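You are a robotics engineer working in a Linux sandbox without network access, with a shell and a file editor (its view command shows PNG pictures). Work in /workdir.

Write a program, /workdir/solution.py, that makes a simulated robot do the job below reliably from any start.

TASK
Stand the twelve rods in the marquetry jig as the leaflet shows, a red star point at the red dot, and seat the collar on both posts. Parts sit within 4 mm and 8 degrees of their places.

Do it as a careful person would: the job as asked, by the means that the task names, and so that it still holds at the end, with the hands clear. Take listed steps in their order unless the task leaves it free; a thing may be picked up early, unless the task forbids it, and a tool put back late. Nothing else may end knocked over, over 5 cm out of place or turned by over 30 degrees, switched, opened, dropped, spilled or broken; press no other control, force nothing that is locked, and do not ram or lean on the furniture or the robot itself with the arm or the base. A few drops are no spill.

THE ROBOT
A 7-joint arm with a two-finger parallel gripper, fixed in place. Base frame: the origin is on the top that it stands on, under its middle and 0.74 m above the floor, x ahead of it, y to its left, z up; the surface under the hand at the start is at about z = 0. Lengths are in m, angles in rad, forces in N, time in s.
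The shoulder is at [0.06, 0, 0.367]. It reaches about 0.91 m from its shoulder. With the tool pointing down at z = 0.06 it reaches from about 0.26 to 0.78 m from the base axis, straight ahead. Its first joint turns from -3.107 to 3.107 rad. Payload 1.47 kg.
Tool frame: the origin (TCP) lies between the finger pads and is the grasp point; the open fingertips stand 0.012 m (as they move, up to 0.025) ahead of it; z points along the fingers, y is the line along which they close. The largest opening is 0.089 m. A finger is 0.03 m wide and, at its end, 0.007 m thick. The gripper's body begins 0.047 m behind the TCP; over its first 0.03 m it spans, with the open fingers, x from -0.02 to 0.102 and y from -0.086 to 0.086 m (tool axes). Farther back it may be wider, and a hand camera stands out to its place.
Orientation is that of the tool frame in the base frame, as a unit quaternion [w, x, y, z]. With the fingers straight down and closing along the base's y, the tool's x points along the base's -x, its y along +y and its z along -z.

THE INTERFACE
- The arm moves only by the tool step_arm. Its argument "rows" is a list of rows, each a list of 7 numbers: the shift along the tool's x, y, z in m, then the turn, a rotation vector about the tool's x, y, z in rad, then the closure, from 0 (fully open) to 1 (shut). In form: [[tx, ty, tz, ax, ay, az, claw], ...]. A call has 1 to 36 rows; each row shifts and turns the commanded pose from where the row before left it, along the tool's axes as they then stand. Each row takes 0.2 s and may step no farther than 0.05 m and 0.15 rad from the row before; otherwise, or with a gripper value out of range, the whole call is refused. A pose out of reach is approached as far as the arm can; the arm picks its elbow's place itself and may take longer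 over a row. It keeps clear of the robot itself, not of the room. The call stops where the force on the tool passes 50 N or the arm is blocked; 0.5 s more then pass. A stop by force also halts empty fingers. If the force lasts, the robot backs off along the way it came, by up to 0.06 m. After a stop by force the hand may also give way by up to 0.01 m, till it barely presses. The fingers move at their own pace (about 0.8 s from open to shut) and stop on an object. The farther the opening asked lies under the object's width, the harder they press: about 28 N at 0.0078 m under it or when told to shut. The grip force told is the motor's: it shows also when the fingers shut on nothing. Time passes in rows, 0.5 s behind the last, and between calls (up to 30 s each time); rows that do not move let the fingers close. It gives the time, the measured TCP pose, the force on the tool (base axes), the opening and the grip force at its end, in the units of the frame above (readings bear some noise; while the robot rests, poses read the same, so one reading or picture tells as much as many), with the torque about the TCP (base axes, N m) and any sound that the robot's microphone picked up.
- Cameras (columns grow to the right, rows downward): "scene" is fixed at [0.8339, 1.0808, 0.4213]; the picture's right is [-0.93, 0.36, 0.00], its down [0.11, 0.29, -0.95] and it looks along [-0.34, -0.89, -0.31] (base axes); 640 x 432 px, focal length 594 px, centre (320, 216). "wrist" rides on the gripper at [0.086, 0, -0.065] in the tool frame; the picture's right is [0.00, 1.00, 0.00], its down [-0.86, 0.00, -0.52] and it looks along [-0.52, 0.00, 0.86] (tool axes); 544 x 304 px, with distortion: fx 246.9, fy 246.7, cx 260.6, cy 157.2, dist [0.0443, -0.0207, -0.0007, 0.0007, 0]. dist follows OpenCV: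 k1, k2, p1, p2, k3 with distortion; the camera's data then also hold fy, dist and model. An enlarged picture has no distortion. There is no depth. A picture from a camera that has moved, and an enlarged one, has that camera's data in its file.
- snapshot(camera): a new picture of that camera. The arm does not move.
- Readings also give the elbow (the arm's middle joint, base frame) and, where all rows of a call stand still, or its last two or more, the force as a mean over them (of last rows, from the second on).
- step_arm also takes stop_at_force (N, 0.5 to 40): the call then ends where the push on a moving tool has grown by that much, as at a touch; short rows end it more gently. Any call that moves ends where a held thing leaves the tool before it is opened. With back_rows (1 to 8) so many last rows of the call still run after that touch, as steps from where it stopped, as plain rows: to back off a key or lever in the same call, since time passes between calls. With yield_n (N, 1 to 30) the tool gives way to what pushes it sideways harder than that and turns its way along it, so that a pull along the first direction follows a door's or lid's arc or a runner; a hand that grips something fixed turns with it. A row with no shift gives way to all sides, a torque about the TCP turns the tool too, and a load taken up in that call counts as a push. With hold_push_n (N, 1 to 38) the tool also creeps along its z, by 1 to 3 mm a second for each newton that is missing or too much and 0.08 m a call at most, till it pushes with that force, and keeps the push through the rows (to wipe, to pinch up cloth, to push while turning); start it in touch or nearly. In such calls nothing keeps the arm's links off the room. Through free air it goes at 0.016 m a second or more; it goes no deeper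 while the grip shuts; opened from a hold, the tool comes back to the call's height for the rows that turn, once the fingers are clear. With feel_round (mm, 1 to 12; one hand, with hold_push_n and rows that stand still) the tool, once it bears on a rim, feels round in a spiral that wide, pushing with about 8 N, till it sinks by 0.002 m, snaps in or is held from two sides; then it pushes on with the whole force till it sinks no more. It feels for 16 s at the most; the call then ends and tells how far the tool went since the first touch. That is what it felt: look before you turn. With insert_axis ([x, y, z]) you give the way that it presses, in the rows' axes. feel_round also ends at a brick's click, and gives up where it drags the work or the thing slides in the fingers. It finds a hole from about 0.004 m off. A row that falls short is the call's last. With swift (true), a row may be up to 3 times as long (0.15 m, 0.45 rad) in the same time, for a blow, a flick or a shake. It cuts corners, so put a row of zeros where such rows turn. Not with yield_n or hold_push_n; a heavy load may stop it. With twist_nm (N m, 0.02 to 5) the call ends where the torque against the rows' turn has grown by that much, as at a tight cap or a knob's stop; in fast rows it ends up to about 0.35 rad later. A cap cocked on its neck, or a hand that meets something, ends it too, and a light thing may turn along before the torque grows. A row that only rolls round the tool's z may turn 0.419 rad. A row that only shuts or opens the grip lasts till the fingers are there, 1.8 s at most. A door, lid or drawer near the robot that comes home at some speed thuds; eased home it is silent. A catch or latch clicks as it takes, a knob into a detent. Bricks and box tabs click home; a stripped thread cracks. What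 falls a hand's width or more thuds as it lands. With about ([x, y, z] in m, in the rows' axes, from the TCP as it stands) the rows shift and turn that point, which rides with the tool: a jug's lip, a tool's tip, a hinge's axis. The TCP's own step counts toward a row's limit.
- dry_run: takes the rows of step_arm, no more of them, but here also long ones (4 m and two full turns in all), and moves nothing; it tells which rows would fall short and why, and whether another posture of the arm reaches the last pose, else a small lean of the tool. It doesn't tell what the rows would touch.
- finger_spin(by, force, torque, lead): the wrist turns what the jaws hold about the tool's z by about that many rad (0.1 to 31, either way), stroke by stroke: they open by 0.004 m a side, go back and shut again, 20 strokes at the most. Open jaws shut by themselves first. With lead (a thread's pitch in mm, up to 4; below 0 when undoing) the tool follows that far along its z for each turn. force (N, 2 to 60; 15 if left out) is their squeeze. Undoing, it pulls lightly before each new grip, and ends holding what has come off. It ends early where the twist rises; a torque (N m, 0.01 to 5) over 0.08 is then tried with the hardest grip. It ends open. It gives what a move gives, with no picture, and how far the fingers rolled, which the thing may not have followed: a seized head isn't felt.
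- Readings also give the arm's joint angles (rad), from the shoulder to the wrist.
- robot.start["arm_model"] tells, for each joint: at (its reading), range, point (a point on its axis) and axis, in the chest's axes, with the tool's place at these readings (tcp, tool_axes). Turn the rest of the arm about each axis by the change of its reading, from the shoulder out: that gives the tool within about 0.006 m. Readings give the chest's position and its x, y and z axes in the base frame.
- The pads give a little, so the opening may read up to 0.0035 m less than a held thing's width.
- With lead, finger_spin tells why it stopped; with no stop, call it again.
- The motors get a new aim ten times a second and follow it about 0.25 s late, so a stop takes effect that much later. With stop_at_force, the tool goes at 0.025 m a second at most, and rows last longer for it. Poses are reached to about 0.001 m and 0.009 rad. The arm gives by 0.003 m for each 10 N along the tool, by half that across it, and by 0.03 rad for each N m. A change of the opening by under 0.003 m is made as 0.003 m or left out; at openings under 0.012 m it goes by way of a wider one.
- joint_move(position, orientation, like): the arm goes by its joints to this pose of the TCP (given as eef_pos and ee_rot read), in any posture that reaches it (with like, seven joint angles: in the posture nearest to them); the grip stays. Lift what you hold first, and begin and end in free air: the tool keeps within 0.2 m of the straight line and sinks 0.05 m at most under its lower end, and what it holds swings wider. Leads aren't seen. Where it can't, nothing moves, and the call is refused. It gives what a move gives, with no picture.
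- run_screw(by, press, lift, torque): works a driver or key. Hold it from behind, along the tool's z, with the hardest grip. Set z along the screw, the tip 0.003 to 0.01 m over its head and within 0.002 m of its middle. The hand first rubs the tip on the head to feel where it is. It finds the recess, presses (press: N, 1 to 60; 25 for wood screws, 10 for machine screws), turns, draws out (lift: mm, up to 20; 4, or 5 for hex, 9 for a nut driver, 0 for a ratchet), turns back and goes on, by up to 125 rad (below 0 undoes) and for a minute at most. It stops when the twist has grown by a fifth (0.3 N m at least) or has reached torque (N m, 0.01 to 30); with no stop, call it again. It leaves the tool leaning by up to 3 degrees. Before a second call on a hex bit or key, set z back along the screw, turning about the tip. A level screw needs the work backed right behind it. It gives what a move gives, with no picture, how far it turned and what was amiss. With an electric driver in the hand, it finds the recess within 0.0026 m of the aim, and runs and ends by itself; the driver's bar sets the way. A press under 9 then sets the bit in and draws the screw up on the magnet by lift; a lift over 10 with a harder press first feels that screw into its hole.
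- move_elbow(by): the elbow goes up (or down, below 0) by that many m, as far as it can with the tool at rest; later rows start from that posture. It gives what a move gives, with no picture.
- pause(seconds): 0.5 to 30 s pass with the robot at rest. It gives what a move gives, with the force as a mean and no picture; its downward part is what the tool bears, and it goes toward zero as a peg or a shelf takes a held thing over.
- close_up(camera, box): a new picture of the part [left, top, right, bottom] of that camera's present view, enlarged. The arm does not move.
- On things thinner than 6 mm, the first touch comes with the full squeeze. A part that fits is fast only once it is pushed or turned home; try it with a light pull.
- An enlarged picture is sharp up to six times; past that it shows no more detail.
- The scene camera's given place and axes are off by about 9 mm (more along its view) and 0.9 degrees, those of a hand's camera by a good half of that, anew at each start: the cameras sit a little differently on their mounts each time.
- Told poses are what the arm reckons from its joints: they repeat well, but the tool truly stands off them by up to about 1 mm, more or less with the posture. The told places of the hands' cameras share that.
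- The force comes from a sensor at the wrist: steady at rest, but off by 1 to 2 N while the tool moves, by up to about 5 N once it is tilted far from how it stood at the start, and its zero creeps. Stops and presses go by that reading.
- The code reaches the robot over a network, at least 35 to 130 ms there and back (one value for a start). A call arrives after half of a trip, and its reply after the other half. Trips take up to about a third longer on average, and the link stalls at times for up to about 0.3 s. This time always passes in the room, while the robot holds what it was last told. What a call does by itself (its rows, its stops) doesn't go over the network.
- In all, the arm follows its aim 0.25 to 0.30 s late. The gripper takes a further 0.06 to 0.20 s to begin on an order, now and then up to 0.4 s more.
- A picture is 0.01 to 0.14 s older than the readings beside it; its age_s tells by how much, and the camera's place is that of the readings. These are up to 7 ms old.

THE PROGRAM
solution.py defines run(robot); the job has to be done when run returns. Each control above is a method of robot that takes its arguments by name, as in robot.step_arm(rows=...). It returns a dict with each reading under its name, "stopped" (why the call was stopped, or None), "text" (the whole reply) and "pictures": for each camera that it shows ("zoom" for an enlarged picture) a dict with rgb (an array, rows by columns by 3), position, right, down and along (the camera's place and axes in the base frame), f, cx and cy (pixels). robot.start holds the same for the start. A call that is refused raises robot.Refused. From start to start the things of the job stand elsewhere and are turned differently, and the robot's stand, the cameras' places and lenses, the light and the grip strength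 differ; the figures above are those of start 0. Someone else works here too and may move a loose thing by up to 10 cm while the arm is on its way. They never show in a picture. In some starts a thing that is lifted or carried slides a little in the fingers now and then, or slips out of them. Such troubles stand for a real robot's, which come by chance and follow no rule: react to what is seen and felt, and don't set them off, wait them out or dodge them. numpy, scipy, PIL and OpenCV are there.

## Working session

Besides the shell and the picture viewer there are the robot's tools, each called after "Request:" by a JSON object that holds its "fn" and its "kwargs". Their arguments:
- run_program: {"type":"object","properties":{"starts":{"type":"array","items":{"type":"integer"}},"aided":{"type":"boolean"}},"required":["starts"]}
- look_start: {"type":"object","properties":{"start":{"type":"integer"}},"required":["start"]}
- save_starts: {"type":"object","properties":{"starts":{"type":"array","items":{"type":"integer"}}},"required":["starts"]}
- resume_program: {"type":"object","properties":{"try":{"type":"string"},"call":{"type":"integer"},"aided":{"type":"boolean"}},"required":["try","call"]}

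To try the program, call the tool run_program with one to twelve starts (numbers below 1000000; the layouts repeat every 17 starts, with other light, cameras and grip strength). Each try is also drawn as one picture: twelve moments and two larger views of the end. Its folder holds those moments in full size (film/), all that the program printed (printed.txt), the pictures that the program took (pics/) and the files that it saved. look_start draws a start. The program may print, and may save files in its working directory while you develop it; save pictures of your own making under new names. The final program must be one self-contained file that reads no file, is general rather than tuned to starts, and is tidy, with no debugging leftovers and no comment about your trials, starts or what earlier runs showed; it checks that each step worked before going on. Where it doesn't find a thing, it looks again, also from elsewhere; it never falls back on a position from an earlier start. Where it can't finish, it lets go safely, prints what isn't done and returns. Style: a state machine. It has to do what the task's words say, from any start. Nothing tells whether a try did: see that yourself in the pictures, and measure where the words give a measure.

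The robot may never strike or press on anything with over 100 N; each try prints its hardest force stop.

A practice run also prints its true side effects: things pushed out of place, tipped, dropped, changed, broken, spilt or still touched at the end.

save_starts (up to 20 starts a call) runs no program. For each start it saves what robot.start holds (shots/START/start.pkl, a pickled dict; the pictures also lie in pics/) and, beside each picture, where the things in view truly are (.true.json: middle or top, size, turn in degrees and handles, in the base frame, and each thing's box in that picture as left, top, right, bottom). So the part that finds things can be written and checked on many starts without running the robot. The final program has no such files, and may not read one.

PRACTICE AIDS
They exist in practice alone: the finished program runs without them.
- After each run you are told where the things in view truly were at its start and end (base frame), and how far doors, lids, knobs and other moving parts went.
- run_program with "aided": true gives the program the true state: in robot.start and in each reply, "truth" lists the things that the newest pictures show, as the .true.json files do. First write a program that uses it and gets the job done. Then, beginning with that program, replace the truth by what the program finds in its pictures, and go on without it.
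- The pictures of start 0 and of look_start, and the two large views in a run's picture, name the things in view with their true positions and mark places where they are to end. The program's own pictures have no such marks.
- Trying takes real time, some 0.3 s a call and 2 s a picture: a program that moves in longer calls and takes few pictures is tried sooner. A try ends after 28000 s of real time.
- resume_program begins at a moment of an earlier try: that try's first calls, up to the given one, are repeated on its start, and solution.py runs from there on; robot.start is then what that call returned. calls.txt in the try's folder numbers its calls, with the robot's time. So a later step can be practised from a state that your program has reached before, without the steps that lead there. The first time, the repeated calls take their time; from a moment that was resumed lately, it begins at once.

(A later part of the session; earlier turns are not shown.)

```bash
cd /workdir && cat src/80_job.py
```

```text
# ---------------------------------------------------------------- the job

MOST_MOVES, MOST_SETBACKS = 60, 25


class Job:
    """The state machine: each state is a method that returns the next state."""

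    def __init__(self, robot):
        self.arm = Arm(robot)
        self.kinematics = self.arm.kinematics
        self.camera, self.pilot = Camera(self.arm), Pilot(self.arm)
        self.bench = self.move = None
        self.overview, self.correction = [], np.eye(4)
        self.moves = self.setbacks = 0
        self.laden = self.searched = False
        self.examined = True

    def run(self):
        state = self.survey
        while state is not None:
            try:
                state = state()
            except (Trouble, self.arm.robot.Refused) as trouble:
                print(f"Setback: {trouble}.")
                self.setbacks += 1
                if state == self.finish:
                    return
                state = self.recover if self.setbacks < MOST_SETBACKS else self.finish

    def note(self, *things):
        pass

    # -- looking

    def look_round(self, position, rolls, surroundings):
        """Pictures all round from one place, the wrist turning under it."""
        views, side = [], np.sign(self.arm.posture[6]) or 1
        for roll in rolls:
            pose = hand_down(position, self.kinematics.azimuth(position) - side * roll)
            if self.pilot.has_room(pose, surroundings):
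                self.pilot.travel(pose, surroundings)
                views.append(self.camera.look())
        return views

    def look_at(self, points, distance, roll, pitch=0.0):
        """A picture of the points from about that distance, with about that roll of the wrist."""
        middle, surroundings = points.mean(0), self.bench.surroundings()
        for farther, turn, lean in product((0, 0.05, 0.12), (0, 0.5, -0.5, 1.2, -1.2), (pitch, 0.4, -0.3)):
            pose = hand_down(middle, self.kinematics.azimuth(middle) - roll - turn, lean)
            pose = pose @ frame(-carry(self.camera.on_tool, np.array([[0, 0, distance + farther]]))[0])
            if self.pilot.has_room(pose, surroundings):
                self.pilot.travel(pose, surroundings)
                return self.camera.look(points)
        raise Trouble("there is no place to look from")

    def look_close(self, part, margin):
        return self.camera.look(carry(part.pose, part.shape.corners + margin * np.sign(part.shape.corners)))

    def look_at_jig(self, held=()):
        """A picture of the jig from where the hand is, which also tells how far off the told poses are there."""
        view = self.camera.look(carry(self.bench.jig.pose, np.vstack([JIG.corners, level(hexagon(50), 62)])))
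        self.correction = self.bench.anchor(view, held)
        return view

    # -- states that find things

    def survey(self):
        """Find the mat, the jig and the leaflet from high above the table."""
        self.arm.slide(raised(self.arm.pose, max(0, 0.4 - self.arm.pose[2, 3])), step=0.04)
        above = np.r_[self.arm.robot.start["eef_pos"][:2], 0.52] + 0.05 * min(self.setbacks, 1) * heading(2 * self.setbacks)
        views = self.overview = self.look_round(above, np.array([2.4, 0.8, -0.8, -2.4]) + 0.3 * np.sin(self.setbacks),
                                                Surroundings(self.kinematics, [Part(STAND, BLACK, np.eye(4))]))
        if len(views) < 3:
            raise Trouble("there is no room to look round")
        self.camera.learn_light(views)
        jig, jig_score = search_table(views, JIG_MARKS, (0.2, 0), 0.7, 6 * MM, np.arange(0, 180, 5) * DEG)
        leaflet, leaflet_score = search_table(views, LEAFLET_MARKS, jig[:2, 3], 0.6, 8 * MM, np.arange(0, 360, 3) * DEG)
        self.note("scores", round(float(jig_score), 2), round(float(leaflet_score), 2))
        if min(jig_score, leaflet_score) < 0.5:
            raise Trouble("the jig and the leaflet are not both in view")
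        self.bench = Bench(self.kinematics, find_mat(views, jig), jig, leaflet)
        return self.calibrate

    def calibrate(self):
        """Measure the jig and the camera's mount."""
        jig, side = self.bench.jig, np.sign(self.arm.posture[6]) or 1
        views = [self.look_at(carry(jig.pose, 1.15 * JIG.corners), distance, side * roll, pitch * DEG)
                 for roll, distance, pitch in ((2.4, 0.42, -12), (1.2, 0.29, 0), (0, 0.38, 15), (-1.2, 0.28, 0),
                                               (-2.4, 0.32, 0))]
        pose, mount, support = calibrate(views, jig.pose)
        self.note("support", round(support, 2))
        if support < 0.6:
            raise Trouble("the jig's edges do not fit the pictures")
        self.camera.mount = mount
        jig.pose = face_the_dot(views, pose)
        return self.take_stock

    def take_stock(self):
        """Map the mat and find the loose parts from above the jig."""
        bench = self.bench
        views = self.overview + self.look_round(bench.jig.pose[:3, 3] + 0.4 * UP, (2.5, 1.25, 0, -1.25, -2.5),
                                                bench.surroundings())
        bench.mat = find_mat(views, bench.jig.pose)
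        bench.leaflet.pose, _ = search_table(views, LEAFLET_MARKS, bench.leaflet.pose[:2, 3], 0.03, 3 * MM,
                                             yaw_of(bench.leaflet.pose) + np.arange(-4, 5) * DEG)
        bench.map_spots(views)
        bench.review(views)
        self.overview = []
        return self.choose

    def search(self):
        """Look for missing parts: first around the hand, then from ever other places."""
        bench = self.bench
        around = carry(flat(*self.arm.pose[:2, 3]), level(hexagon(220), 0))
        side = np.sign(self.arm.posture[6]) or 1
        bench.review([self.look_at(around, 0.33, side * roll) for roll in (1.3, -1.3)])
        for x, y, z in ((0, 0, 0.4), (0.25, 0.1, 0.3), (-0.25, 0.1, 0.3), (0, 0.22, 0.25)):
            if bench.complete():
                break
            position = carry(bench.jig.pose, np.array([[x, y, z]]))[0]
            outward = heading(self.kinematics.azimuth(position))
            radius = self.kinematics.radius(position)
            position += (np.clip(radius, 0.3, 0.55) - radius) * outward
            views = self.look_round(position, (2.5, 1.25, 0, -1.25, -2.5), bench.surroundings())
            if views:
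                bench.review(views)
        self.searched, self.examined = True, self.examined and bench.complete()
        return self.choose

    def examine(self):
        """Look at the jig from three sides and see what really is in it."""
        bench, side = self.bench, np.sign(self.arm.posture[6]) or 1
        points = carry(bench.jig.pose, np.vstack([1.1 * JIG.corners, level(hexagon(50), 80)]))
        views = [self.look_at(points, 0.27, side * roll) for roll in (2.1, 0, -2.1)]
        for view in views:
            bench.anchor(view)
        bench.audit(views)
        self.examined = True
        return self.choose

    # -- choosing a move

    def choose(self):
        """Plan the next move toward filling the next slot."""
        bench = self.bench
        slot = bench.next_slot()
        if not self.examined:
            return self.examine
        if not bench.complete() and not self.searched:
            return self.search
        self.moves += 1
        if self.moves > MOST_MOVES:
            return self.finish
        if bench.proud():
            return self.press
        if slot is None:
            return self.finish
        parts = sorted((part for part in bench.loose if part.colour == SLOTS[slot][0]),
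                       key=lambda part: apart(part.pose, bench.jig.pose))
        strays = [part for part in bench.loose if not on_mat(part)]
        self.move = (self.staging_move(strays) or self.straight_move(parts, slot) or self.staging_move(parts)
                     or self.clearing_move(parts))
        self.searched = False
        if self.move is None:
            self.setbacks += MOST_SETBACKS // 4
            bench.loose = [part for part in bench.loose if part not in parts]
            raise Trouble(f"no {COLOUR_NAMES[SLOTS[slot][0]]} is in sight and within reach")
        return self.approach

    def mat_goals(self, part, stances, away_from=None):
        return np.array([flat(*place[:2], yaw * DEG) @ stance for place in self.bench.free_places(part, 3, away_from)
                         for yaw in range(0, 360, 30) for stance in stances])

    def straight_move(self, parts, slot):
        """A move that takes one of the parts straight to the slot."""
        goals = self.bench.opening(slot) @ (COLLAR_TURNS if slot == COLLAR_SLOT else ROD_TURNS)
        for part in parts:
            surroundings = self.bench.surroundings(part)
            for grip in TOP_GRIPS if part.shape is ROD else [TAB_GRIP]:
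                move = best_move(surroundings, part, grip, slot, goals)
                if move:
                    return move
        return None

    def staging_move(self, parts, away_from=None):
        """A move that stands one of the parts where it is easy to take, or at least lays it there."""
        for shape, grips, stances in ((COLLAR, [TAB_GRIP, RING_GRIP], [np.eye(4)]),
                                      (ROD, [*SIDE_GRIPS, LYING_GRIP], STANDING), (ROD, [END_GRIP], RECLINING)):
            for part in (part for part in parts if part.shape is shape):
                surroundings, goals = self.bench.surroundings(part), self.mat_goals(part, stances, away_from)
                move = easiest(best_move(surroundings, part, grip, None, goals) for grip in grips)
                if move:
                    return move
        return None

    def clearing_move(self, parts):
        """A move that takes a neighbour away from a part that the hand cannot get at."""
        for part, other in sorted(product(parts, self.bench.loose), key=lambda pair: apart(pair[0].pose, pair[1].pose)):
            move = other not in parts and apart(part.pose, other.pose) < 0.25 and self.staging_move([other], part)
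            if move:
                return move
        return None

    # -- states that move a part

    def sight(self, part):
        """Measure a loose part from where the hand is; tell whether it is still where it was."""
        bench, before = self.bench, part.pose
        view = self.look_close(part, 0.02)
        bench.review([view])
        if part not in bench.loose:
            return False
        freedom = LEVEL if on_mat(part) else 0.4 + 0.6 * LEVEL
        part.pose, support = measure([view], part.shape, part.pose, freedom * np.repeat([3 * MM, 5 * DEG], 3),
                                     (4, 2, 1, 0.7) if part.shape is COLLAR else (1.5, 1, 0.7), bench.things(part))
        self.note("sight", part, support)
        if support < 0.4:
            bench.loose.remove(part)
            bench.shunned.append(self.move.pick)
            return False
        return apart(part.pose, before) < 8 * MM and np.linalg.norm(turn_of(inverse(before) @ part.pose)) < 20 * DEG

    def approach(self):
        """Bring the open fingers over the part, measuring it on the way."""
        arm, move = self.arm, self.move
        arm.set_gap(move.grip.opening)
        self.pilot.travel(way_out(move.pick, ENTRY), self.bench.surroundings())
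        if not self.sight(move.part):
            return self.choose
        top = carry(move.part.pose, move.part.shape.corners)[:, 2].max()
        if not arm.slide(way_out(move.pick, top + 0.012 - lowest(move.pick, boxes_of(arm.gap))), force=8):
            raise self.mishap("the hand met something", move.pick)
        if not self.sight(move.part):
            arm.slide(way_out(move.pick, ENTRY))
            return self.choose
        return self.take

    def mishap(self, words, pose):
        self.bench.shunned.append(pose)
        return Trouble(words)

    def holds(self):
        return -4 * MM < self.arm.gap - self.move.grip.width < 2 * MM

    def carry_height(self, pose):
        """How far above that pose the part is carried."""
        shape = self.move.part.shape
        return max(0.03, CARRY + (0.025 if shape is COLLAR else 0) - carry(pose, shape.corners)[:, 2].min())

    def take(self):
        """Grip the part, see how it sits in the fingers and lift it."""
        arm, move, part = self.arm, self.move, self.move.part
        pick = move.pick
        if not arm.slide(pick, step=5 * MM, force=5):
            raise self.mishap("the fingers met something", pick)
        arm.set_gap(move.grip.width - 10 * MM)
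        if not self.holds():
            raise self.mishap("the grip missed", pick)
        if move.slot is not None:
            view = self.look_close(part, 0.012)
            spread = np.array([2 * MM, 0.7 * MM, 0.4 * MM, 0.4 * DEG, 0.3 * DEG, 1 * DEG])
            pose, support = measure([view], part.shape, view.tool @ inverse(move.grasp), spread, (2.5, 1.5, 1, 0.7),
                                    axes=pad_axes(view.tool))
            self.note("grasp", pose, support)
            if support < 0.4:
                raise self.mishap("the part does not sit in the fingers as it should", pick)
            move.grasp = inverse(pose) @ view.tool
        self.bench.loose.remove(part)
        self.laden = True
        arm.slide(way_out(arm.aim, self.carry_height(part.pose)))
        return self.bring

    def has_slid(self):
        """Look whether the part has moved in the fingers, and if so take note of how it sits now."""
        move, part = self.move, self.move.part
        part.pose = self.arm.pose @ inverse(move.grasp)
        view = self.look_close(part, 0.012)
        axes = pad_axes(view.tool @ frame(0.018 * UP))
        poses = variants(part.pose, axes, (0, 0, np.arange(-24, 9) * 0.5 * MM, 0, np.arange(-20, 21) * 0.25 * DEG, 0))
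        scores = edge_scores([view], part.shape, poses)
        shifts = np.linalg.norm(carry(poses, part.shape.corners) - carry(part.pose, part.shape.corners), axis=2).max(1)
        gain = scores.max() - scores[shifts < 1 * MM].max()
        self.note("slid", poses[scores.argmax()], gain, shifts[scores.argmax()], scores.max())
        if gain < 0.03:
            return False
        spread = np.array([0.5 * MM, 0.5 * MM, 0.5 * MM, 0.5 * DEG, 0.3 * DEG, 0.5 * DEG])
        part.pose, _ = measure([view], part.shape, poses[scores.argmax()], spread, (1.5, 1, 0.7), axes=axes)
        move.grasp = inverse(part.pose) @ view.tool
        return True

    def reroute(self):
        """Find a place on the mat for the part as it now sits in the fingers."""
        move, part = self.move, self.move.part
        part.pose = self.arm.pose @ inverse(move.grasp)
        for stances in (STANDING, RECLINING) if part.shape is ROD else ([np.eye(4)],):
            found = best_delivery(self.bench.surroundings(), part, move.grip, None, [move.grasp], [0],
                                  self.mat_goals(part, stances))
            if found:
                self.move = found
                return self.bring
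        raise Trouble("there is no place for the part")

    def check_hold(self):
        if not self.holds():
            raise Trouble("the part slipped out")

    def bring(self):
        """Carry the part to above its goal."""
        move = self.move
        self.check_hold()
        load = carry(inverse(move.grasp), move.part.shape.corners)
        self.pilot.travel(raised(move.goal @ move.grasp, self.carry_height(move.goal)), self.bench.surroundings(), load)
        self.check_hold()
        if move.slot is None:
            return self.set_down
        if not self.has_slid():
            return self.insert
        return self.reroute if move.part.shape is ROD else self.bring

    def lower(self, height, step, force=None):
        """Move the part straight to a height above its goal; tell how far short of that it stopped."""
        pose = raised(self.move.goal @ self.move.grasp, height)
        if self.move.slot is not None:
            pose = inverse(self.correction) @ pose
        self.arm.slide(pose, step, force)
        self.check_hold()
        return self.arm.pose[2, 3] - pose[2, 3]

    def set_down(self):
        """Lower the part until it touches the mat."""
        self.lower(14 * MM, 0.015, 10)
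        short = self.lower(0, 2 * MM, 4)
        self.note("set down", round(short * 1e3, 1))
        if short > 14 * MM:
            raise self.mishap("something is in the way on the mat", self.move.release)
        self.move.part.pose = self.move.goal
        self.bench.loose.append(self.move.part)
        self.let_go()
        return self.choose

    def insert(self):
        """Line the part up just above its slot and lower it into the jig."""
        move, part = self.move, self.move.part
        rim = ROD_TOPS - carry(move.goal, part.shape.corners)[:, 2].min()
        self.lower(rim + 8 * MM, 0.015, 10)
        part.pose = self.arm.pose @ inverse(move.grasp)
        self.look_at_jig([part])
        if self.has_slid():
            self.lower(self.carry_height(move.goal), 0.015)
            return self.reroute if part.shape is ROD else self.bring
        self.lower(rim + 3 * MM, 3 * MM, 10)
        entered = self.lower(rim - 6 * MM, 2 * MM, 10) < 2.5 * MM
        short = self.lower(move.lift, 4 * MM, 12) if entered else 1
        self.note("inserted", entered, round(short * 1e3, 1), self.arm.reading["contact_force"])
        if short > 9 * MM:
            self.lower(self.carry_height(move.goal), 0.01)
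            self.examined = False
            raise self.mishap("the part does not go in", move.release)
        part.pose = self.bench.opening(move.slot)
        self.bench.seated[move.slot] = part
        self.let_go()
        return self.check

    def let_go(self):
        arm, self.laden = self.arm, False
        arm.set_gap(self.move.grip.width + RELEASE_PLAY)
        start = arm.aim
        arm.slide(way_out(start, 0.015), step=5 * MM)
        arm.slide(way_out(start, ENTRY - self.move.lift))

    def check(self):
        """See that the part sits in its slot and how its neighbours stand now."""
        bench, view = self.bench, self.look_at_jig()
        sitting = {slot: bench.confirm([view], slot, part) for slot, part in bench.seated.items()}
        if not sitting[self.move.slot] or bench.next_slot() in (COLLAR_SLOT, None):
            self.examined = False
        return self.choose

    def press(self):
        """Push a part that stands proud home with the shut fingers."""
        arm, bench = self.arm, self.bench
        slot = bench.proud()[0]
        spots = [(0, 0, 25)] if slot != COLLAR_SLOT else [(-66, 0, 12.5), (66, 0, 12.5)]
        arm.set_gap(0)
        self.examined = False
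        for spot in carry(bench.home(slot), np.array(spots) * MM):
            yaws = yaw_of(bench.home(slot)) + np.pi * np.array([0, 1]) + (np.pi / 2 if slot == COLLAR_SLOT else 0)
            poses = [hand_down(spot + tip_ahead(0) * UP, yaw) for yaw in yaws]
            pose = next((pose for pose in poses if self.pilot.has_room(raised(pose, ENTRY), bench.surroundings())), poses[0])
            self.pilot.travel(raised(pose, ENTRY), bench.surroundings())
            self.look_at_jig()
            pose = inverse(self.correction) @ pose
            arm.slide(raised(pose, 0.03), force=10)
            arm.slide(pose, step=3 * MM, force=20)
            arm.slide(raised(pose, ENTRY))
        arm.set_gap(0.04)
        return self.choose

    # -- getting out of trouble, and the end

    def recover(self):
        """Put down what is still held, draw the hand up and look at things anew."""
        arm, bench = self.arm, self.bench
        if bench is None or bench.spots is None:
            return self.survey
        if self.laden and self.holds():
            arm.slide(raised(arm.aim, max(0, self.carry_height(arm.pose @ inverse(self.move.grasp)) - 0.03)), force=15)
            return self.reroute
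        self.laden = self.searched = False
        if self.move:
            arm.set_gap(max(arm.gap + RELEASE_PLAY, self.move.grip.opening) if arm.gap < self.move.grip.opening - MM
                        else arm.gap)
        arm.slide(way_out(arm.aim, max(0, 0.16 - arm.pose[2, 3])), step=0.01)
        if apart(arm.pose, bench.jig.pose) < 0.2:
            self.examined = False
        return self.search

    def finish(self):
        """Leave the hand empty and clear of the work, and say what is not done."""
        arm, bench = self.arm, self.bench
        undone = [slot for slot in range(len(SLOTS)) if not bench or slot not in bench.seated or slot in bench.proud()]
        print("Not done: " + ", ".join(f"{COLOUR_NAMES[SLOTS[slot][0]]} (step {slot + 1})" for slot in undone) + "."
              if undone else "Done: twelve rods stand in the jig and the collar is seated.")
        if self.laden and self.holds():
            bottom = carry(arm.pose @ inverse(self.move.grasp), self.move.part.shape.corners)[:, 2].min()
            arm.slide(raised(arm.aim, -bottom), step=4 * MM, force=4)
            self.let_go()
        arm.slide(way_out(arm.aim, max(0, 0.2 - arm.pose[2, 3])), force=10)


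def run(robot):
    Job(robot).run()
```

```bash
cd /workdir && cat dev/hooks.py dev/debug.py dev/off.py dev/v1.py dev/mk.sh dev/mkres.py; ls runs/016_start1 runs/015_start1 runs/015_start2 shots/0
```

```text
# ---- development only: print what the states do
def _truth_near(pose, name):
    T = [t for t in (SPY.truth or []) if name in t['name']]
    return min(T, key=lambda t: np.linalg.norm(np.array(t['centre']) - pose[:3, 3]), default=None)
def _r(x, n=1): return ' '.join(f'{v:.{n}f}' for v in np.atleast_1d(x))
def _diff(part, pose):
    t = _truth_near(pose, COLOUR_NAMES[part.colour].split()[0])
    if t is None: return ''
    c = pose[:3, 3] + (pose[:3, 2] * 0.0065 if part.shape is COLLAR else 0)
    return f"| true-own {_r((np.array(t['centre']) - c) * 1e3)} yaw {wrap(t['yaw'] * DEG - yaw_of(pose), np.pi) / DEG:.1f} tilt {t['tilt']}"
def _at(): return f'   [{SPY.n}|{len(_LOG) - 1}]'
def _note(self, what, *a):
    m = self.move
    if what == 'sight':
        print(_at(), f'sight sup {a[1]:.2f}', _diff(a[0], a[0].pose))
    elif what in ('grasp', 'slid'):
        new = inverse(self.arm.pose) @ a[0]; old = inverse(m.grasp)
        extra = f'sup {a[1]:.2f}' if what == 'grasp' else f'gain {a[1]:.3f} far {a[2] * 1e3:.1f} score {a[3]:.2f}'
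        print(_at(), f'{what} {extra} shift {_r((new[:3, 3] - old[:3, 3]) * 1e3)} turn {_r(turn_of(new @ inverse(old)) / DEG)}', _diff(m.part, a[0] if what == 'grasp' else m.part.pose))
    else:
        print(_at(), what, *a)
Job.note = _note
def _bnote(self, what, slot, part, pose, support, share):
    import sys
    off = inverse(self.jig.pose) @ pose; home = SLOTS[slot][1]
    bad = support < 0.55 or share < 0.8 or apart(off, home) > 0.002 or abs(off[2, 3] - home[2, 3]) > 0.0015
    if bad or (slot == max(self.seated, default=-1)):
        print(_at(), f'confirm {slot} sup {support:.2f} share {share:.2f} off {_r((off - home)[:3, 3] * 1e3)} yaw {wrap(yaw_of(off) - yaw_of(home), np.pi) / DEG:.1f}', _diff(part, pose))
Bench.note = _bnote
def _wrap_state(name):
    f = getattr(Job, name)
    def g(self):
        global JOB
        JOB = self
        r = f(self); m = self.move
        if name == 'choose' and r.__name__ == 'approach':
            p = m.part.pose @ m.grasp
            print(f'[{SPY.n}] t={SPY.last["time"]:.0f} slot {m.slot} {COLOUR_NAMES[m.part.colour]} at {_r(m.part.pose[:3, 3], 3)} tilt {tilt_of(m.part.pose) / DEG:.0f} -> {_r(m.goal[:3, 3], 3)} w {m.grip.width * 1e3:.0f}/{m.grip.opening * 1e3:.0f} lean {tilt_of(p) / DEG:.0f}/{tilt_of(m.goal @ m.grasp) / DEG:.0f} effort {m.effort:.1f}'
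                  + ('' if m.slot is None else f' aim {_r((inverse(self.bench.jig.pose) @ m.goal - SLOTS[m.slot][1])[:2, 3] * 1e3)}'))
        elif name != 'choose':
            b = self.bench
            print(f'[{SPY.n}] {name}: jig {_r(b.jig.pose[:2, 3], 4)} {yaw_of(b.jig.pose) / DEG:.2f} mount {_r(self.camera.mount[:3, 3] * 1e3)} missing', [b.missing(c) for c in (BROWN, RED, YELLOW, BLACK)], 'seated', len(b.seated))
        return r
    g.__name__ = name
    setattr(Job, name, g)
for _n in ('survey', 'calibrate', 'take_stock', 'search', 'examine', 'press', 'reroute', 'choose'): _wrap_state(_n)
def _world():
    j = globals().get('JOB')
    if not j or not j.bench: return None
    b = j.bench; m = j.move
    return dict(mount=j.camera.mount, mat=j.camera.mat, sides=b.mat, jig=b.jig.pose, leaflet=b.leaflet.pose, loose=[(p.colour, p.pose) for p in b.loose], seated={k: (p.colour, p.pose) for k, p in b.seated.items()},
                move=m and dict(colour=m.part.colour, pose=m.part.pose, grasp=m.grasp, goal=m.goal, slot=m.slot, width=m.grip.width))


# ---- development only: record pictures and truth
import pickle as _pickle, time as _time, traceback as _tb
_LOG = []
class _Spy:
    def __init__(s, robot):
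        s._r = robot; s.start = robot.start; s.Refused = robot.Refused; s.last = robot.start; s.n = 0; s.truth = robot.start.get('truth')
        _LOG.append(dict(tag='start', start={k: v for k, v in robot.start.items() if k != 'pictures'}, pic=robot.start['pictures'].get('scene'), wrist=robot.start['pictures'].get('wrist')))
    def __getattr__(s, name):
        def call(**k):
            s.n += 1
            if s.n > 1500: raise RuntimeError('call cap')
            try:
                r = getattr(s._r, name)(**k)
            except s.Refused as e:
                print(f'   [{s.n}] {name} refused: {e}'); raise
            if 'eef_pos' in r: s.last = r
            if r.get('truth'): s.truth = r['truth']
            if r.get('stopped'): print(f'   [{s.n}] {name} stopped: {r["stopped"][:60]} F {r.get("contact_force")}')
            for key in r:
                if 'sound' in key or 'heard' in key: print(f'   [{s.n}] {key}: {r[key]}')
            for cam, pic in r.get('pictures', {}).items():
                import sys
                f = sys._getframe(1); names = []
                while f and len(names) < 5:
                    names.append(f.f_code.co_name); f = f.f_back
                _LOG.append(dict(tag=f'{s.n}:' + '/'.join(names[1:4]), n=s.n, pic=pic, truth=r.get('truth'), world=globals().get('_world', lambda: None)(), last={k: v for k, v in s.last.items() if k not in ('pictures', 'truth', 'text', 'arm_model')}))
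            return r
        return call
_run = run
def run(robot):
    global SPY
    SPY = _Spy(robot); t = _time.time(); c = _time.process_time()
    try:
        _run(SPY)
    except Exception:
        print(_tb.format_exc())
    finally:
        for i in range(0, len(_LOG), 60): _pickle.dump(_LOG[i:i + 60], open(f'log{i // 60:02d}.pkl', 'wb'))
        print(f'real {_time.time() - t:.0f} s, cpu {_time.process_time() - c:.0f} s')
"""offline helpers: load a log and rebuild views"""
import pickle,glob,sys,time,types,numpy as np,cv2
np.set_printoptions(precision=3,suppress=True,linewidth=170)
src=''.join(open(f).read() for f in sorted(glob.glob('/workdir/src/*.py')))
open('/workdir/dev/_s.py','w').write(src)
sys.path.insert(0,'/workdir/dev')
from _s import *
class Log:
        path=path if '/' in path else '/workdir/runs/'+path
        s.path=path
        s.L=sum((pickle.load(open(f,'rb')) for f in sorted(glob.glob(path+'/log*.pkl'))),[]);st=dict(s.L[0]['start'])
        st['pictures']={'wrist':s.L[0].get('wrist') or pickle.load(open('/workdir/shots/0/start.pkl','rb'))['pictures']['wrist']}
        s.robot=types.SimpleNamespace(start=st);s.arm=Arm(s.robot);s.cam=Camera(s.arm)
    def view(s,i):
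        l=s.L[i];return View(s.cam,l['pic'],tool_pose(l['last']),l['last']['finger_gap'])
    def truth(s,idx):
        out={}
        for i in idx:
            for t in s.L[i]['truth'] or []: out[(t['name'],tuple(t['centre']))]=t
        return list(out.values())
PAL=np.array([[60,140,60],[200,200,200],[0,0,0],[20,70,130],[0,0,255],[0,230,255],[255,0,255],[255,128,0]],np.uint8)
def tile(ims,nc,path='/workdir/dev/z.png',k=1):
    ims=[cv2.resize(i,(544,307)) if i.shape[:2]!=(307,544) else i for i in ims]
    while len(ims)%nc: ims.append(ims[0]*0)
    cv2.imwrite(path,cv2.resize(np.vstack([np.hstack(ims[i:i+nc]) for i in range(0,len(ims),nc)]),None,fx=k,fy=k,interpolation=cv2.INTER_AREA))
def bgr(v): return np.ascontiguousarray(v.rgb[...,::-1].astype(np.uint8))
def draw(im,v,shape,pose,col=(255,0,0)):
    for b in shape.blocks:
        cv2.polylines(im,[cv2.convexHull((np.clip(v.project(carry(pose,b)),-2e3,2e3)*8).round().astype(np.int32))],True,col,1,cv2.LINE_AA,3)
    return im
def world(g,i):
    w=g.L[i]['world'];g.cam.mount=w['mount'];g.cam.mat=w['mat']
    b=Bench(g.arm.kinematics,w['sides'],w['jig'],w['leaflet'])
    mk=lambda c,p:Part(COLLAR if c==BLACK else ROD,c,p)
    b.loose=[mk(*x) for x in w['loose']];b.seated={k:mk(*x) for k,x in w['seated'].items()}
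    b.spots=table_grid(w['jig'][:2,3],0.64,4*MM)
    return b,w['move']
def dots(im,v,shape,pose,col=(255,0,0)):
    for q in v.project(carry(pose,shape.edges[0][~shape.hides(shape.edges[0],(inverse(pose)@v.pose)[:3,3],-3e-4)])): cv2.circle(im,tuple((q*8).round().astype(int).clip(-9999,9999).tolist()),5,col,-1,cv2.LINE_AA,3)
    return im
from off import *
g=Log(sys.argv[1]);ims=[]
for i in map(int,sys.argv[2].split()):
    b,m=world(g,i);v=g.view(i)
    im=(255*(bgr(v)/255.)**0.6).astype(np.uint8)
    cv2.putText(im,str(i),(4,16),0,0.5,(255,255,0),1)
    ims.append(im)
tile(ims,int(sys.argv[3]),k=float(sys.argv[4]) if len(sys.argv)>4 else 1)
print('ok')
cd /workdir
if [ "$1" = clean ]; then cat src/*.py > solution.py; else cat src/*.py dev/hooks.py dev/debug.py > solution.py; fi
python3 -c "import time;t=time.time();import solution;print('import ok',round(time.time()-t,1))"
"""python3 dev/mkres.py RUN LOGINDEX STATE : append a resume stub to solution.py (debug build)"""
import pickle,sys,base64,zlib
L=pickle.load(open(f'/workdir/runs/{sys.argv[1]}/log.pkl','rb'));i=int(sys.argv[2])
w=L[0]['wrist'];import numpy as np
st=dict(L[0]['start']);st.pop('truth',None);st['pictures']={'wrist':{**w,'rgb':np.zeros_like(w['rgb'])}}
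blob=base64.b64encode(zlib.compress(pickle.dumps((st,L[i]['world'])))).decode()
print('resume at call',L[i]['n'],L[i]['tag'])
open('/workdir/solution.py','a').write(f'''
import base64 as _b64, zlib as _zl
_ST, _W = _pickle.loads(_zl.decompress(_b64.b64decode("{blob}")))
def _run(robot):
    global JOB
    now = robot.last; robot.start = _ST
    _LOG[0] = dict(tag='start', start={{k: v for k, v in _ST.items() if k != 'pictures'}}, wrist=_ST['pictures']['wrist'])
    JOB = j = Job(robot); w = _W
    j.arm.reading = robot.pause(seconds=0.5); j.arm.aim = j.arm.pose; j.arm.closure = 1 - j.arm.gap / FULL_GAP
    j.camera.mount, j.camera.mat = w['mount'], w['mat']
    j.bench = b = Bench(j.kinematics, w['sides'], w['jig'], w['leaflet'])
    mk = lambda c, p: Part(COLLAR if c == BLACK else ROD, c, p)
    b.loose = [mk(*x) for x in w['loose']]; b.seated = {{k: mk(*x) for k, x in w['seated'].items()}}
    j.survey = getattr(j, "{sys.argv[3]}")
    j.run()
''')
runs/015_start1:
calls.txt
film.png
log.pkl
printed.txt
solution.py

runs/015_start2:
calls.txt
film.png
printed.txt
solution.py

runs/016_start1:
calls.txt
film
film.png
log00.pkl
log01.pkl
log02.pkl
log03.pkl
pics
printed.txt
solution.py

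shots/0:
pics
start.pkl
```

```bash
cd /workdir && head -c 14000 runs/016_start1/printed.txt; ls runs/*/log*.pkl -la
```

```text
   [9|4] scores 0.79 0.84
[9] survey: jig 0.4340 0.0600 45.00 mount 0.0 0.0 0.0 missing [6, 3, 3, 1] seated 0
   [20|9] support 0.74
[20] calibrate: jig 0.4346 0.0596 45.02 mount 4.3 4.5 -10.6 missing [6, 3, 3, 1] seated 0
[30] take_stock: jig 0.4346 0.0596 45.02 mount 4.3 4.5 -10.6 missing [0, 0, 0, 0] seated 0
[30] t=36 slot 0 brown rod at 0.656 0.084 0.025 tilt 0 -> 0.475 0.049 0.037 w 24/40 lean 0/0 effort 0.0 aim -0.0 0.0
   [34|15] sight sup 0.85 | true-own 1.2 1.5 0.0 yaw -0.1 tilt 0
   [36|16] sight sup 0.88 | true-own 1.5 1.6 0.0 yaw -0.1 tilt 0
   [39|17] grasp sup 0.85 shift -0.1 0.1 -0.0 turn -0.1 0.1 -0.4 | true-own 2.0 1.3 0.5 yaw -0.8 tilt 1
   [43|18] slid gain 0.000 far 0.2 score 0.74 shift 0.1 0.0 0.0 turn 0.0 0.2 -0.0 | true-own 0.8 -1.9 0.3 yaw -0.4 tilt 0
   [46|20] slid gain 0.000 far 0.6 score 0.76 shift 0.1 0.0 -0.5 turn 0.0 0.3 0.0 | true-own 1.0 -0.8 0.9 yaw 0.2 tilt 0
   [49] step_arm stopped: stopped in row 10: the force on the tool changed by as much  F [-0.2, 0.0, 0.2]
   [49|20] inserted True 14.6 [-0.2, 0.0, 0.2]
Setback: the part does not go in.
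[51] reroute: jig 0.4346 0.0596 45.02 mount 4.3 4.5 -10.6 missing [1, 0, 0, 0] seated 0
   [55] step_arm stopped: stopped in row 6: the force on the tool changed by as much a F [0.0, -0.2, 0.3]
   [55|20] set down 5.8
[64] examine: jig 0.4346 0.0596 45.02 mount 4.3 4.5 -10.6 missing [0, 0, 0, 0] seated 0
[64] t=93 slot 0 brown rod at 0.357 0.240 0.025 tilt 0 -> 0.475 0.049 0.037 w 24/40 lean 0/0 effort -0.0 aim -0.0 0.0
   [67|24] sight sup 0.87 | true-own 0.8 0.2 -0.0 yaw 0.8 tilt 0
   [69|25] sight sup 0.81 | true-own 0.7 0.2 -0.0 yaw 0.9 tilt 0
   [72|26] grasp sup 0.81 shift -0.2 -0.0 -0.0 turn -0.2 0.1 -0.1 | true-own 1.0 0.1 -0.1 yaw -0.2 tilt 0
   [76|27] slid gain 0.000 far 0.6 score 0.73 shift 0.1 0.0 -0.5 turn 0.0 0.2 0.0 | true-own -1.2 -0.3 0.8 yaw -0.3 tilt 0
   [79|29] slid gain 0.000 far 0.2 score 0.70 shift 0.1 -0.0 0.0 turn 0.0 0.2 0.0 | true-own -0.7 -0.1 -0.5 yaw 0.4 tilt 0
   [82|29] inserted True -0.3 [-0.1, -0.1, -0.2]
   [86|30] confirm 0 sup 0.87 share 1.00 off -0.4 -0.6 -0.5 yaw 0.3 | true-own -0.3 -0.1 0.5 yaw -0.3 tilt 0
[86] t=123 slot 1 brown rod at 0.620 0.241 0.025 tilt 0 -> 0.445 0.019 0.037 w 24/40 lean 0/0 effort 0.2 aim 0.0 0.0
   [89|31] sight sup 0.82 | true-own 0.4 0.1 0.0 yaw -0.3 tilt 0
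   [91|32] sight sup 0.81 | true-own 0.7 -0.5 0.0 yaw -0.1 tilt 0
   [94|33] grasp sup 0.72 shift -0.3 -0.4 -0.0 turn -0.2 -0.0 0.0 | true-own 0.3 -0.9 -0.1 yaw 0.1 tilt 0
   [98|34] slid gain 0.000 far 0.6 score 0.60 shift 0.1 -0.0 -0.5 turn 0.0 0.3 0.0 | true-own 2.1 1.7 0.3 yaw 0.1 tilt 0
   [101|36] slid gain 0.000 far 0.6 score 0.60 shift 0.3 -0.0 -0.0 turn -0.0 0.7 0.0 | true-own 2.3 1.1 -0.1 yaw 0.1 tilt 0
   [104|36] inserted True -0.2 [-0.3, 0.0, -0.2]
   [108|37] confirm 1 sup 0.98 share 1.00 off 1.0 -0.5 -0.8 yaw -0.1 | true-own 0.4 0.6 0.8 yaw 0.1 tilt 0
[108] t=152 slot 2 brown rod at 0.449 -0.213 0.025 tilt 0 -> 0.405 0.030 0.037 w 24/40 lean 0/0 effort 0.2 aim 0.0 -0.0
   [111|38] sight sup 0.92 | true-own -0.1 1.1 0.0 yaw 0.5 tilt 0
   [113|39] sight sup 0.92 | true-own -0.5 1.5 0.0 yaw 0.4 tilt 0
   [116|40] grasp sup 0.80 shift -0.1 -0.5 0.1 turn -0.1 0.1 0.1 | true-own -0.2 1.9 -0.3 yaw 0.6 tilt 0
   [120|41] slid gain 0.000 far 0.0 score 0.72 shift -0.0 -0.0 0.0 turn 0.0 0.0 0.0 | true-own 2.3 -0.4 0.2 yaw 0.1 tilt 0
   [123|43] slid gain 0.017 far 4.9 score 0.68 shift 1.7 -0.0 -1.6 turn 0.0 4.7 0.0 | true-own 1.4 -0.5 -0.5 yaw -0.0 tilt 0
   [126|43] inserted True -0.5 [-0.3, 0.0, 0.0]
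   [130|44] confirm 2 sup 0.91 share 1.00 off -0.2 -1.0 -0.4 yaw 0.6 | true-own 0.6 0.9 0.4 yaw -0.6 tilt 0
[130] t=183 slot 3 brown rod at 0.608 0.388 0.025 tilt 0 -> 0.464 0.089 0.037 w 24/40 lean 0/0 effort 0.2 aim 0.0 -0.0
   [134|45] sight sup 0.91 | true-own -1.7 0.5 0.0 yaw -0.1 tilt 0
   [136|46] sight sup 0.87 | true-own -1.7 -0.1 0.0 yaw 0.2 tilt 0
   [139|47] grasp sup 0.76 shift -0.3 0.0 -0.1 turn -0.2 0.1 0.1 | true-own -0.8 -0.2 -0.1 yaw 0.3 tilt 1
   [144|48] slid gain 0.000 far 0.2 score 0.75 shift 0.1 0.0 0.0 turn -0.0 0.3 0.0 | true-own 0.7 -1.3 -0.5 yaw -0.0 tilt 1
   [147|50] slid gain 0.000 far 0.0 score 0.63 shift 0.0 -0.0 -0.0 turn -0.0 -0.0 -0.0 | true-own 0.5 -1.6 -0.0 yaw -0.0 tilt 1
   [150|50] inserted True 0.1 [0.1, -0.1, -0.1]
   [154|51] confirm 3 sup 0.93 share 1.00 off 0.2 -0.3 -0.1 yaw 0.3 | true-own 0.3 -0.2 0.1 yaw -0.3 tilt 0
[154] t=214 slot None brown rod at 0.230 0.085 0.025 tilt 0 -> 0.355 0.240 0.025 w 24/40 lean 15/15 effort 0.1
   [157|52] sight sup 0.84 | true-own 1.1 0.6 0.0 yaw 2.2 tilt 0
   [159|53] sight sup 0.90 | true-own 2.0 1.3 0.0 yaw 0.1 tilt 0
   [166|53] set down 0.2
[169] t=244 slot 4 brown rod at 0.355 0.240 0.025 tilt 0 -> 0.424 0.100 0.037 w 24/40 lean 0/0 effort 0.1 aim 0.0 -0.0
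   [172|54] sight sup 0.83 | true-own 1.2 0.3 -0.0 yaw 0.7 tilt 0
   [174|55] sight sup 0.88 | true-own 1.8 0.2 -0.0 yaw 0.4 tilt 0
   [177|56] grasp sup 0.70 shift -0.4 -0.1 -0.0 turn -0.0 0.0 -0.2 | true-own 2.2 0.5 0.3 yaw -0.7 tilt 0
   [180|57] slid gain 0.000 far 0.0 score 0.75 shift -0.0 0.0 0.0 turn 0.0 0.0 0.0 | true-own 2.3 -0.7 0.6 yaw -1.1 tilt 0
   [183|59] slid gain 0.000 far 0.6 score 0.68 shift 0.3 -0.0 -0.0 turn -0.0 0.7 0.0 | true-own 1.9 -0.2 0.2 yaw -0.1 tilt 0
   [186|59] inserted True -0.1 [0.1, -0.3, 0.0]
   [190|60] confirm 4 sup 0.93 share 1.00 off 0.7 -0.4 -0.5 yaw -0.5 | true-own 0.5 0.6 0.5 yaw 0.5 tilt 0
[190] t=271 slot None yellow rod at 0.254 -0.051 0.025 tilt 0 -> 0.355 0.240 0.025 w 24/40 lean 15/15 effort 0.1
   [193|61] sight sup 0.94 | true-own 0.9 0.5 0.0 yaw -0.1 tilt 0
   [195|62] sight sup 0.92 | true-own 2.1 0.8 0.0 yaw -0.2 tilt 0
   [203|62] set down 0.1
[206] t=304 slot None brown rod at 0.153 -0.085 0.025 tilt 0 -> 0.215 -0.340 0.025 w 24/40 lean 45/45 effort 3.0
   [210|63] sight sup 0.67 | true-own 2.1 0.5 0.0 yaw -0.2 tilt 0
   [212|64] sight sup 0.73 | true-own 6.5 3.0 0.0 yaw -3.2 tilt 0
   [222|64] set down -0.2
[225] t=337 slot 5 brown rod at 0.215 -0.340 0.025 tilt 0 -> 0.394 0.070 0.037 w 24/40 lean 0/0 effort 1.7 aim -0.0 0.0
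   [228|65] sight sup 0.88 | true-own 1.4 0.3 -0.0 yaw 0.1 tilt 0
   [230|66] sight sup 0.80 | true-own 1.8 -0.1 -0.0 yaw 0.2 tilt 0
   [233|67] grasp sup 0.83 shift 0.1 0.2 -0.0 turn -0.2 0.1 0.1 | true-own 1.7 -0.4 -0.5 yaw 0.3 tilt 1
   [239|68] slid gain 0.000 far 1.1 score 0.72 shift 0.1 0.0 -1.0 turn 0.0 0.2 -0.0 | true-own 1.0 1.5 -0.5 yaw -0.0 tilt 1
   [242|70] slid gain 0.000 far 0.6 score 0.68 shift 0.1 0.0 -0.5 turn 0.0 0.2 -0.0 | true-own 1.4 1.0 -0.0 yaw -0.0 tilt 1
   [245|70] inserted True -0.2 [0.0, -0.1, -0.2]
   [249|71] confirm 4 sup 0.55 share 1.00 off 0.5 -0.5 0.0 yaw -1.1 | true-own 0.6 0.9 -0.0 yaw 1.1 tilt 0
   [249|71] confirm 5 sup 0.86 share 1.00 off -0.0 -0.0 -0.3 yaw -0.2 | true-own -0.1 0.6 0.3 yaw 0.2 tilt 0
[249] t=370 slot 6 red rod at 0.333 -0.096 0.025 tilt 0 -> 0.417 0.077 0.037 w 24/40 lean 0/0 effort 3.9 aim -0.0 -0.0
   [252|72] sight sup 0.90 | true-own 1.4 -0.2 0.0 yaw 0.6 tilt 0
   [254|73] sight sup 0.85 | true-own 1.8 -0.5 0.0 yaw 0.3 tilt 0
   [257|74] grasp sup 0.88 shift 0.3 0.1 -0.2 turn -0.3 0.2 -0.3 | true-own 1.4 -0.3 -0.4 yaw 0.0 tilt 0
   [261|75] slid gain 0.178 far 6.2 score 0.61 shift 0.6 -0.0 5.5 turn -0.0 1.8 0.0 | true-own 0.2 -1.1 -6.2 yaw -0.1 tilt 1
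[261] reroute: jig 0.4346 0.0596 45.02 mount 4.3 4.5 -10.6 missing [0, 1, 0, 0] seated 6
   [265|75] set down 0.6
[268] t=400 slot 6 red rod at 0.507 0.234 0.025 tilt 0 -> 0.417 0.077 0.037 w 24/40 lean 0/0 effort 3.9 aim -0.0 -0.0
   [271|76] sight sup 0.87 | true-own 0.1 -0.6 0.0 yaw -0.6 tilt 0
   [273|77] sight sup 0.88 | true-own 0.0 -1.0 0.0 yaw 0.1 tilt 0
   [276|78] grasp sup 0.81 shift -0.5 0.1 -0.3 turn -0.2 0.1 0.5 | true-own -0.2 -1.1 -0.4 yaw 0.4 tilt 1
   [280|79] slid gain 0.003 far 1.5 score 0.62 shift 0.5 -0.0 -0.5 turn 0.0 1.5 0.0 | true-own 0.5 -0.8 -0.8 yaw -0.0 tilt 1
   [283|81] slid gain 0.012 far 4.7 score 0.60 shift 1.7 -0.0 -1.0 turn 0.0 5.0 0.0 | true-own 0.2 -1.8 -0.4 yaw -0.0 tilt 1
   [286|81] inserted True -0.5 [0.0, -0.4, -0.4]
   [290|82] confirm 6 sup 0.76 share 1.00 off 0.2 -2.3 0.2 yaw -1.0 | true-own 0.8 -0.3 -0.2 yaw 0.9 tilt 0
[290] t=427 slot 7 red rod at 0.435 0.340 0.025 tilt 0 -> 0.429 0.036 0.037 w 24/40 lean 0/0 effort 4.0 aim 0.1 -0.2
   [293|83] sight sup 0.83 | true-own -0.1 1.4 -0.0 yaw -0.2 tilt 0
   [295|84] sight sup 0.78 | true-own 0.2 1.6 -0.0 yaw -0.6 tilt 0
   [298|85] grasp sup 0.73 shift 0.1 -0.4 -0.2 turn 0.2 0.2 0.5 | true-own 1.6 1.9 -0.3 yaw 1.0 tilt 0
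   [302|86] slid gain 0.000 far 0.8 score 0.67 shift 0.2 0.0 0.5 turn -0.0 0.5 -0.0 | true-own 0.2 2.8 -0.2 yaw 1.1 tilt 0
   [305|88] slid gain 0.000 far 0.8 score 0.69 shift 0.2 -0.0 0.5 turn -0.0 0.5 -0.0 | true-own 0.2 1.9 0.0 yaw 1.1 tilt 0
   [308|88] inserted True -0.4 [0.0, -0.4, -0.3]
   [312|89] confirm 6 sup 0.78 share 1.00 off 0.2 -2.2 0.5 yaw 1.4 | true-own 0.9 0.7 -0.5 yaw 0.6 tilt 0
   [312|89] confirm 7 sup 0.73 share 1.00 off -0.4 -0.7 0.1 yaw 0.2 | true-own 2.4 2.6 -0.1 yaw -0.2 tilt 0
[312] t=458 slot 8 red rod at 0.704 0.214 0.025 tilt 0 -> 0.458 0.066 0.037 w 24/40 lean 0/0 effort 4.0 aim -0.0 -0.0
   [316|90] sight sup 0.84 | true-own -0.5 -0.3 0.0 yaw -0.2 tilt 0
   [318|91] sight sup 0.81 | true-own -0.7 -1.0 0.0 yaw -0.1 tilt 0
   [321|92] grasp sup 0.90 shift 0.4 -0.7 -0.1 turn 0.3 0.2 0.4 | true-own -0.9 -0.8 -0.3 yaw 0.4 tilt 0
   [325|93] slid gain 0.000 far 0.8 score 0.57 shift 0.3 0.0 -0.0 turn -0.0 1.0 -0.0 | true-own -1.0 -0.2 -0.6 yaw 0.1 tilt 0
   [328|95] slid gain 0.000 far 0.8 score 0.51 shift 0.3 -0.0 -0.0 turn -0.0 1.0 -0.0 | true-own -1.8 -0.5 -0.1 yaw 0.1 tilt 0
   [331|95] inserted True -0.1 [-0.1, -0.6, 0.0]
   [335|96] confirm 6 sup 0.98 share 1.00 off -0.2 -2.3 0.9 yaw -1.0 | true-own 0.1 1.0 -0.9 yaw 0.0 tilt 0
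   [335|96] confirm 8 sup 0.95 share 1.00 off -1.1 0.4 0.0 yaw -1.1 | true-own 1.0 0.6 -0.0 yaw -1.0 tilt 0
[335] t=489 slot 9 yellow rod at 0.355 0.240 0.025 tilt 0 -> 0.441 0.083 0.037 w 24/40 lean 0/0 effort 4.2 aim -0.0 -0.0
   [338|97] sight sup 0.84 | true-own 0.6 1.3 -0.0 yaw 0.7 tilt 0
   [340|98] sight sup 0.77 | true-own 0.8 1.8 -0.0 yaw 0.4 tilt 0
   [343|99] grasp sup 0.75 shift -0.5 -0.3 -0.3 turn 0.1 0.2 0.7 | true-own 1.7 1.8 0.0 yaw 0.2 tilt 0
   [347|100] slid gain 0.011 far 3.3 score 0.63 shift 1.1 -0.0 -1.0 turn 0.0 3.2 -0.0 | true-own 0.5 -1.5 0.2 yaw 0.7 tilt 0
   [350|102] slid gain 0.000 far 0.8 score 0.60 shift 0.2 -0.0 -0.5 turn -0.0 0.5 -0.0 | true-own 0.5 -1.3 0.2 yaw 0.8 tilt 0
   [352] step_arm stopped: stopped in row 5: the force on the tool changed by as much a F [-0.5, -0.3, 0.6]
   [352|102] inserted False 1000.0 [-0.5, -0.3, 0.6]
Setback: the part does not go in.
[354] reroute: jig 0.4346 0.0596 45.02 mount 4.3 4.5 -10.6 missing [0, 0, 1, 0] seated 9
   [358] step_arm stopped: stopped in row 7: the force on the tool changed by as much a F [-0.4, -0.4, 0.6]
   [358|102] set down 4.4
   [367|105] confirm 1 sup 0.51 share 1.00 off 1.9 -0.1 0.8 yaw 0.4 | true-own 0.1 -0.3 -0.8 yaw 0.6 tilt 0
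   [367|105] confirm 3 sup 0.53 share 1.00 off -1.5 -1.4 1.0 yaw -1.7 | true-own -0.2 1.7 -1.0 yaw 2.7 tilt 0
   [367|105] confirm 6 sup 0.78 share 1.00 off -0.2 -2.6 0.7 yaw -0.5 | true-own -0.1 1.3 -0.7 yaw -0.5 tilt 0
   [367|105] confirm 7 sup 0.60 share 1.00 off -0.4 0.0 1.6 yaw -0.5 | true-own 1.9 2.1 -1.6 yaw 0.5 tilt 0
   [367|105] confirm 8 sup 0.73 share 1.00 off -1.4 0.3 1.1 yaw -1.9 | true-own 1.2 0.9 -1.1 yaw -0.1 tilt 0
[367] examine: jig 0.4346 0.0596 45.02 mount 4.3 4.5 -10.6 missing [0, 0, 0, 0] seated 9
[367] t=540 slot 9 yellow rod at 0.357 0.242 0.025 tilt 0 -> 0.441 0.083 0.037 w 24/40 lean 0/0 effort 4.2 aim 0.2 0.1
   [370|106] sight sup 0.89 | true-own 0.9 0.0 -0.0 yaw 0.3 tilt 0
   [372|107] sight sup 0.81 | true-own 0.9 0.0 -0.0 yaw -0.2 tilt 0
   [375|108] grasp sup 0.76 shift -0.4 -0.4 -0.1 turn -0.2 0.1 -0.5 | true-own 1.2 0.4 -0.1 yaw -0.7 tilt 0
   [379|109] slid gain 0.000 far 1.1 score 0.65 shift 0.3 -0.0 -0.5 turn 0.0 1.0 -0.0 | true-own -0.6 -0.7 0.4 yaw -0.3 tilt 1
   [382|111] slid gain 0.002 far 1.5 score 0.65 shift 0.5 0.0 -0.5 turn -0.0 1.5 -0.0 | true-own -0.6 -0.3 -0.4 yaw -0.8 tilt 0
   [385|111] inserted True -0.5 [-0.2, -0.2, -0.1]
   [389|112] confirm 9 sup 1.00 share 1.00 off 0.8 0.6 0.1 yaw -0.3 | true-own -0.0 -0.1 -0.1 yaw -0.7 tilt 0
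[389] t=571 slot 10 yellow rod at 0.345 -0.174 0.025 tilt 0 -> 0.411 0.053 0.037 w 24/40 lean 0/0 effort 4.3 aim -0.5 -0.3
   [392|113] sight sup 0.92 | true-own -0.9 0.1 0.0 yaw -0.2 tilt 0
   [394|114] sight sup 0.82 | true-own -0.9 0.0 0.0 yaw 0.2 tilt 0
   [397|115] grasp sup 0.80 shift -0.7 -0.6 0.0 turn 0.1 0.0 -0.7 | true-own -1.5 0.0 0.0 yaw -0.6 tilt 1
   [401|116] slid gain 0.000 far 0.4 score 0.63 shift 0.2 -0.0 0.0 turn -0.0 0.5 -0.0 | true-own 2.3 -0.5 0.6 yaw -0.9 tilt 1
   [404|118] slid gain 0.000 far 0.2 score 0.58 shift 0.1 0.0 0.0 turn -0.0 0.2 0.0 | true-own 1.2 -0.6 0.4 yaw -1.0 tilt 1
   [406] step_arm stopped: stopped in row 5: the force on the tool changed by as much a F [-0.2, -0.3, -0.2]
   [406|118] inserted False 1000.0 [-0.2, -0.3, -0.2]
Setback: the part does not go in.
[408] reroute: jig 0.4346 0.0596 45.02 mount 4.3 4.5 -10.6 missing [0, 0, 1, 0] seated 10
   [412|118] set down -0.3
   [421|121] confirm 3 sup 0.45 share 1.00 off -1.5 -2.2 1.1 yaw -1.9 | true-own 0.2 2.2 -1.1 yaw 0.9 tilt 0
   [421|121] confirm 9 sup 0.62 share 1.00 off 0.3 0.4 1.3 yaw -1.2 | true-own 0.1 0.5 -1.3 yaw 0.2 tilt 0
[421] examine: jig 0.4346 0.0596 45.02 mount 4.3 4.5 -10.6 missing [0, 0, 0, 0] seated 10
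[421] t=618 slot 10 yellow rod at 0.356 0.240 0.025 tilt 0 -> 0.411 0.053 0.037 w 24/40 lean 0/0 effort 4.3 aim -0.1 -0.2
   [424|122] sight sup 0.87 | true-own 0.7 0.4 -0.0 yaw 0.5 tilt 0
   [426|123] sight sup 0.80 | true-own 1.0 0.2 -0.0 yaw -0.1 tilt 0
   [429|124] grasp sup 0.81 shift -0.1 -0.3 -0.3 turn -0.3 0.2 -0.4 | true-own 1.2 -0.4 0.1 -rw-r--r-- 1 agent agent  9431338 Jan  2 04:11 runs/003_start0/log.pkl
-rw-r--r-- 1 agent agent  4871673 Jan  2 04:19 runs/004_start0/log.pkl
-rw-r--r-- 1 agent agent  3009494 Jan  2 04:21 runs/005_start0/log.pkl
-rw-r--r-- 1 agent agent    43000 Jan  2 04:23 runs/006_start0/log.pkl
-rw-r--r-- 1 agent agent    43000 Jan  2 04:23 runs/006_start13/log.pkl
-rw-r--r-- 1 agent agent  7684376 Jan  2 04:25 runs/007_start0/log.pkl
-rw-r--r-- 1 agent agent  3352651 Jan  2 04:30 runs/009_start15/log.pkl
-rw-r--r-- 1 agent agent  2849379 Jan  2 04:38 runs/010_start2/log.pkl
-rw-r--r-- 1 agent agent  2848705 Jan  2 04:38 runs/010_start5/log.pkl
-rw-r--r-- 1 agent agent  2849114 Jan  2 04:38 runs/010_start6/log.pkl
-rw-r--r-- 1 agent agent  2849383 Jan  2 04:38 runs/010_start9/log.pkl
-rw-r--r-- 1 agent agent  8386578 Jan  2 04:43 runs/011_start0/log.pkl
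-rw-r--r-- 1 agent agent  8386733 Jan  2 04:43 runs/011_start13/log.pkl
-rw-r--r-- 1 agent agent  8386730 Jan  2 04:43 runs/011_start2/log.pkl
-rw-r--r-- 1 agent agent  8385225 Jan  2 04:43 runs/011_start5/log.pkl
-rw-r--r-- 1 agent agent  8386014 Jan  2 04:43 runs/011_start6/log.pkl
-rw-r--r-- 1 agent agent 13437142 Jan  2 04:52 runs/012_start0/log.pkl
-rw-r--r-- 1 agent agent 25545236 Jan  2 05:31 runs/015_start1/log.pkl
-rw-r--r-- 1 agent agent 18478783 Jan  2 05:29 runs/015_start3/log.pkl
-rw-r--r-- 1 agent agent 31095249 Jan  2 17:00 runs/016_start1/log00.pkl
-rw-r--r-- 1 agent agent 30279278 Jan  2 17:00 runs/016_start1/log01.pkl
-rw-r--r-- 1 agent agent 30263371 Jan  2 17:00 runs/016_start1/log02.pkl
-rw-r--r-- 1 agent agent 26183821 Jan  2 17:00 runs/016_start1/log03.pkl
```

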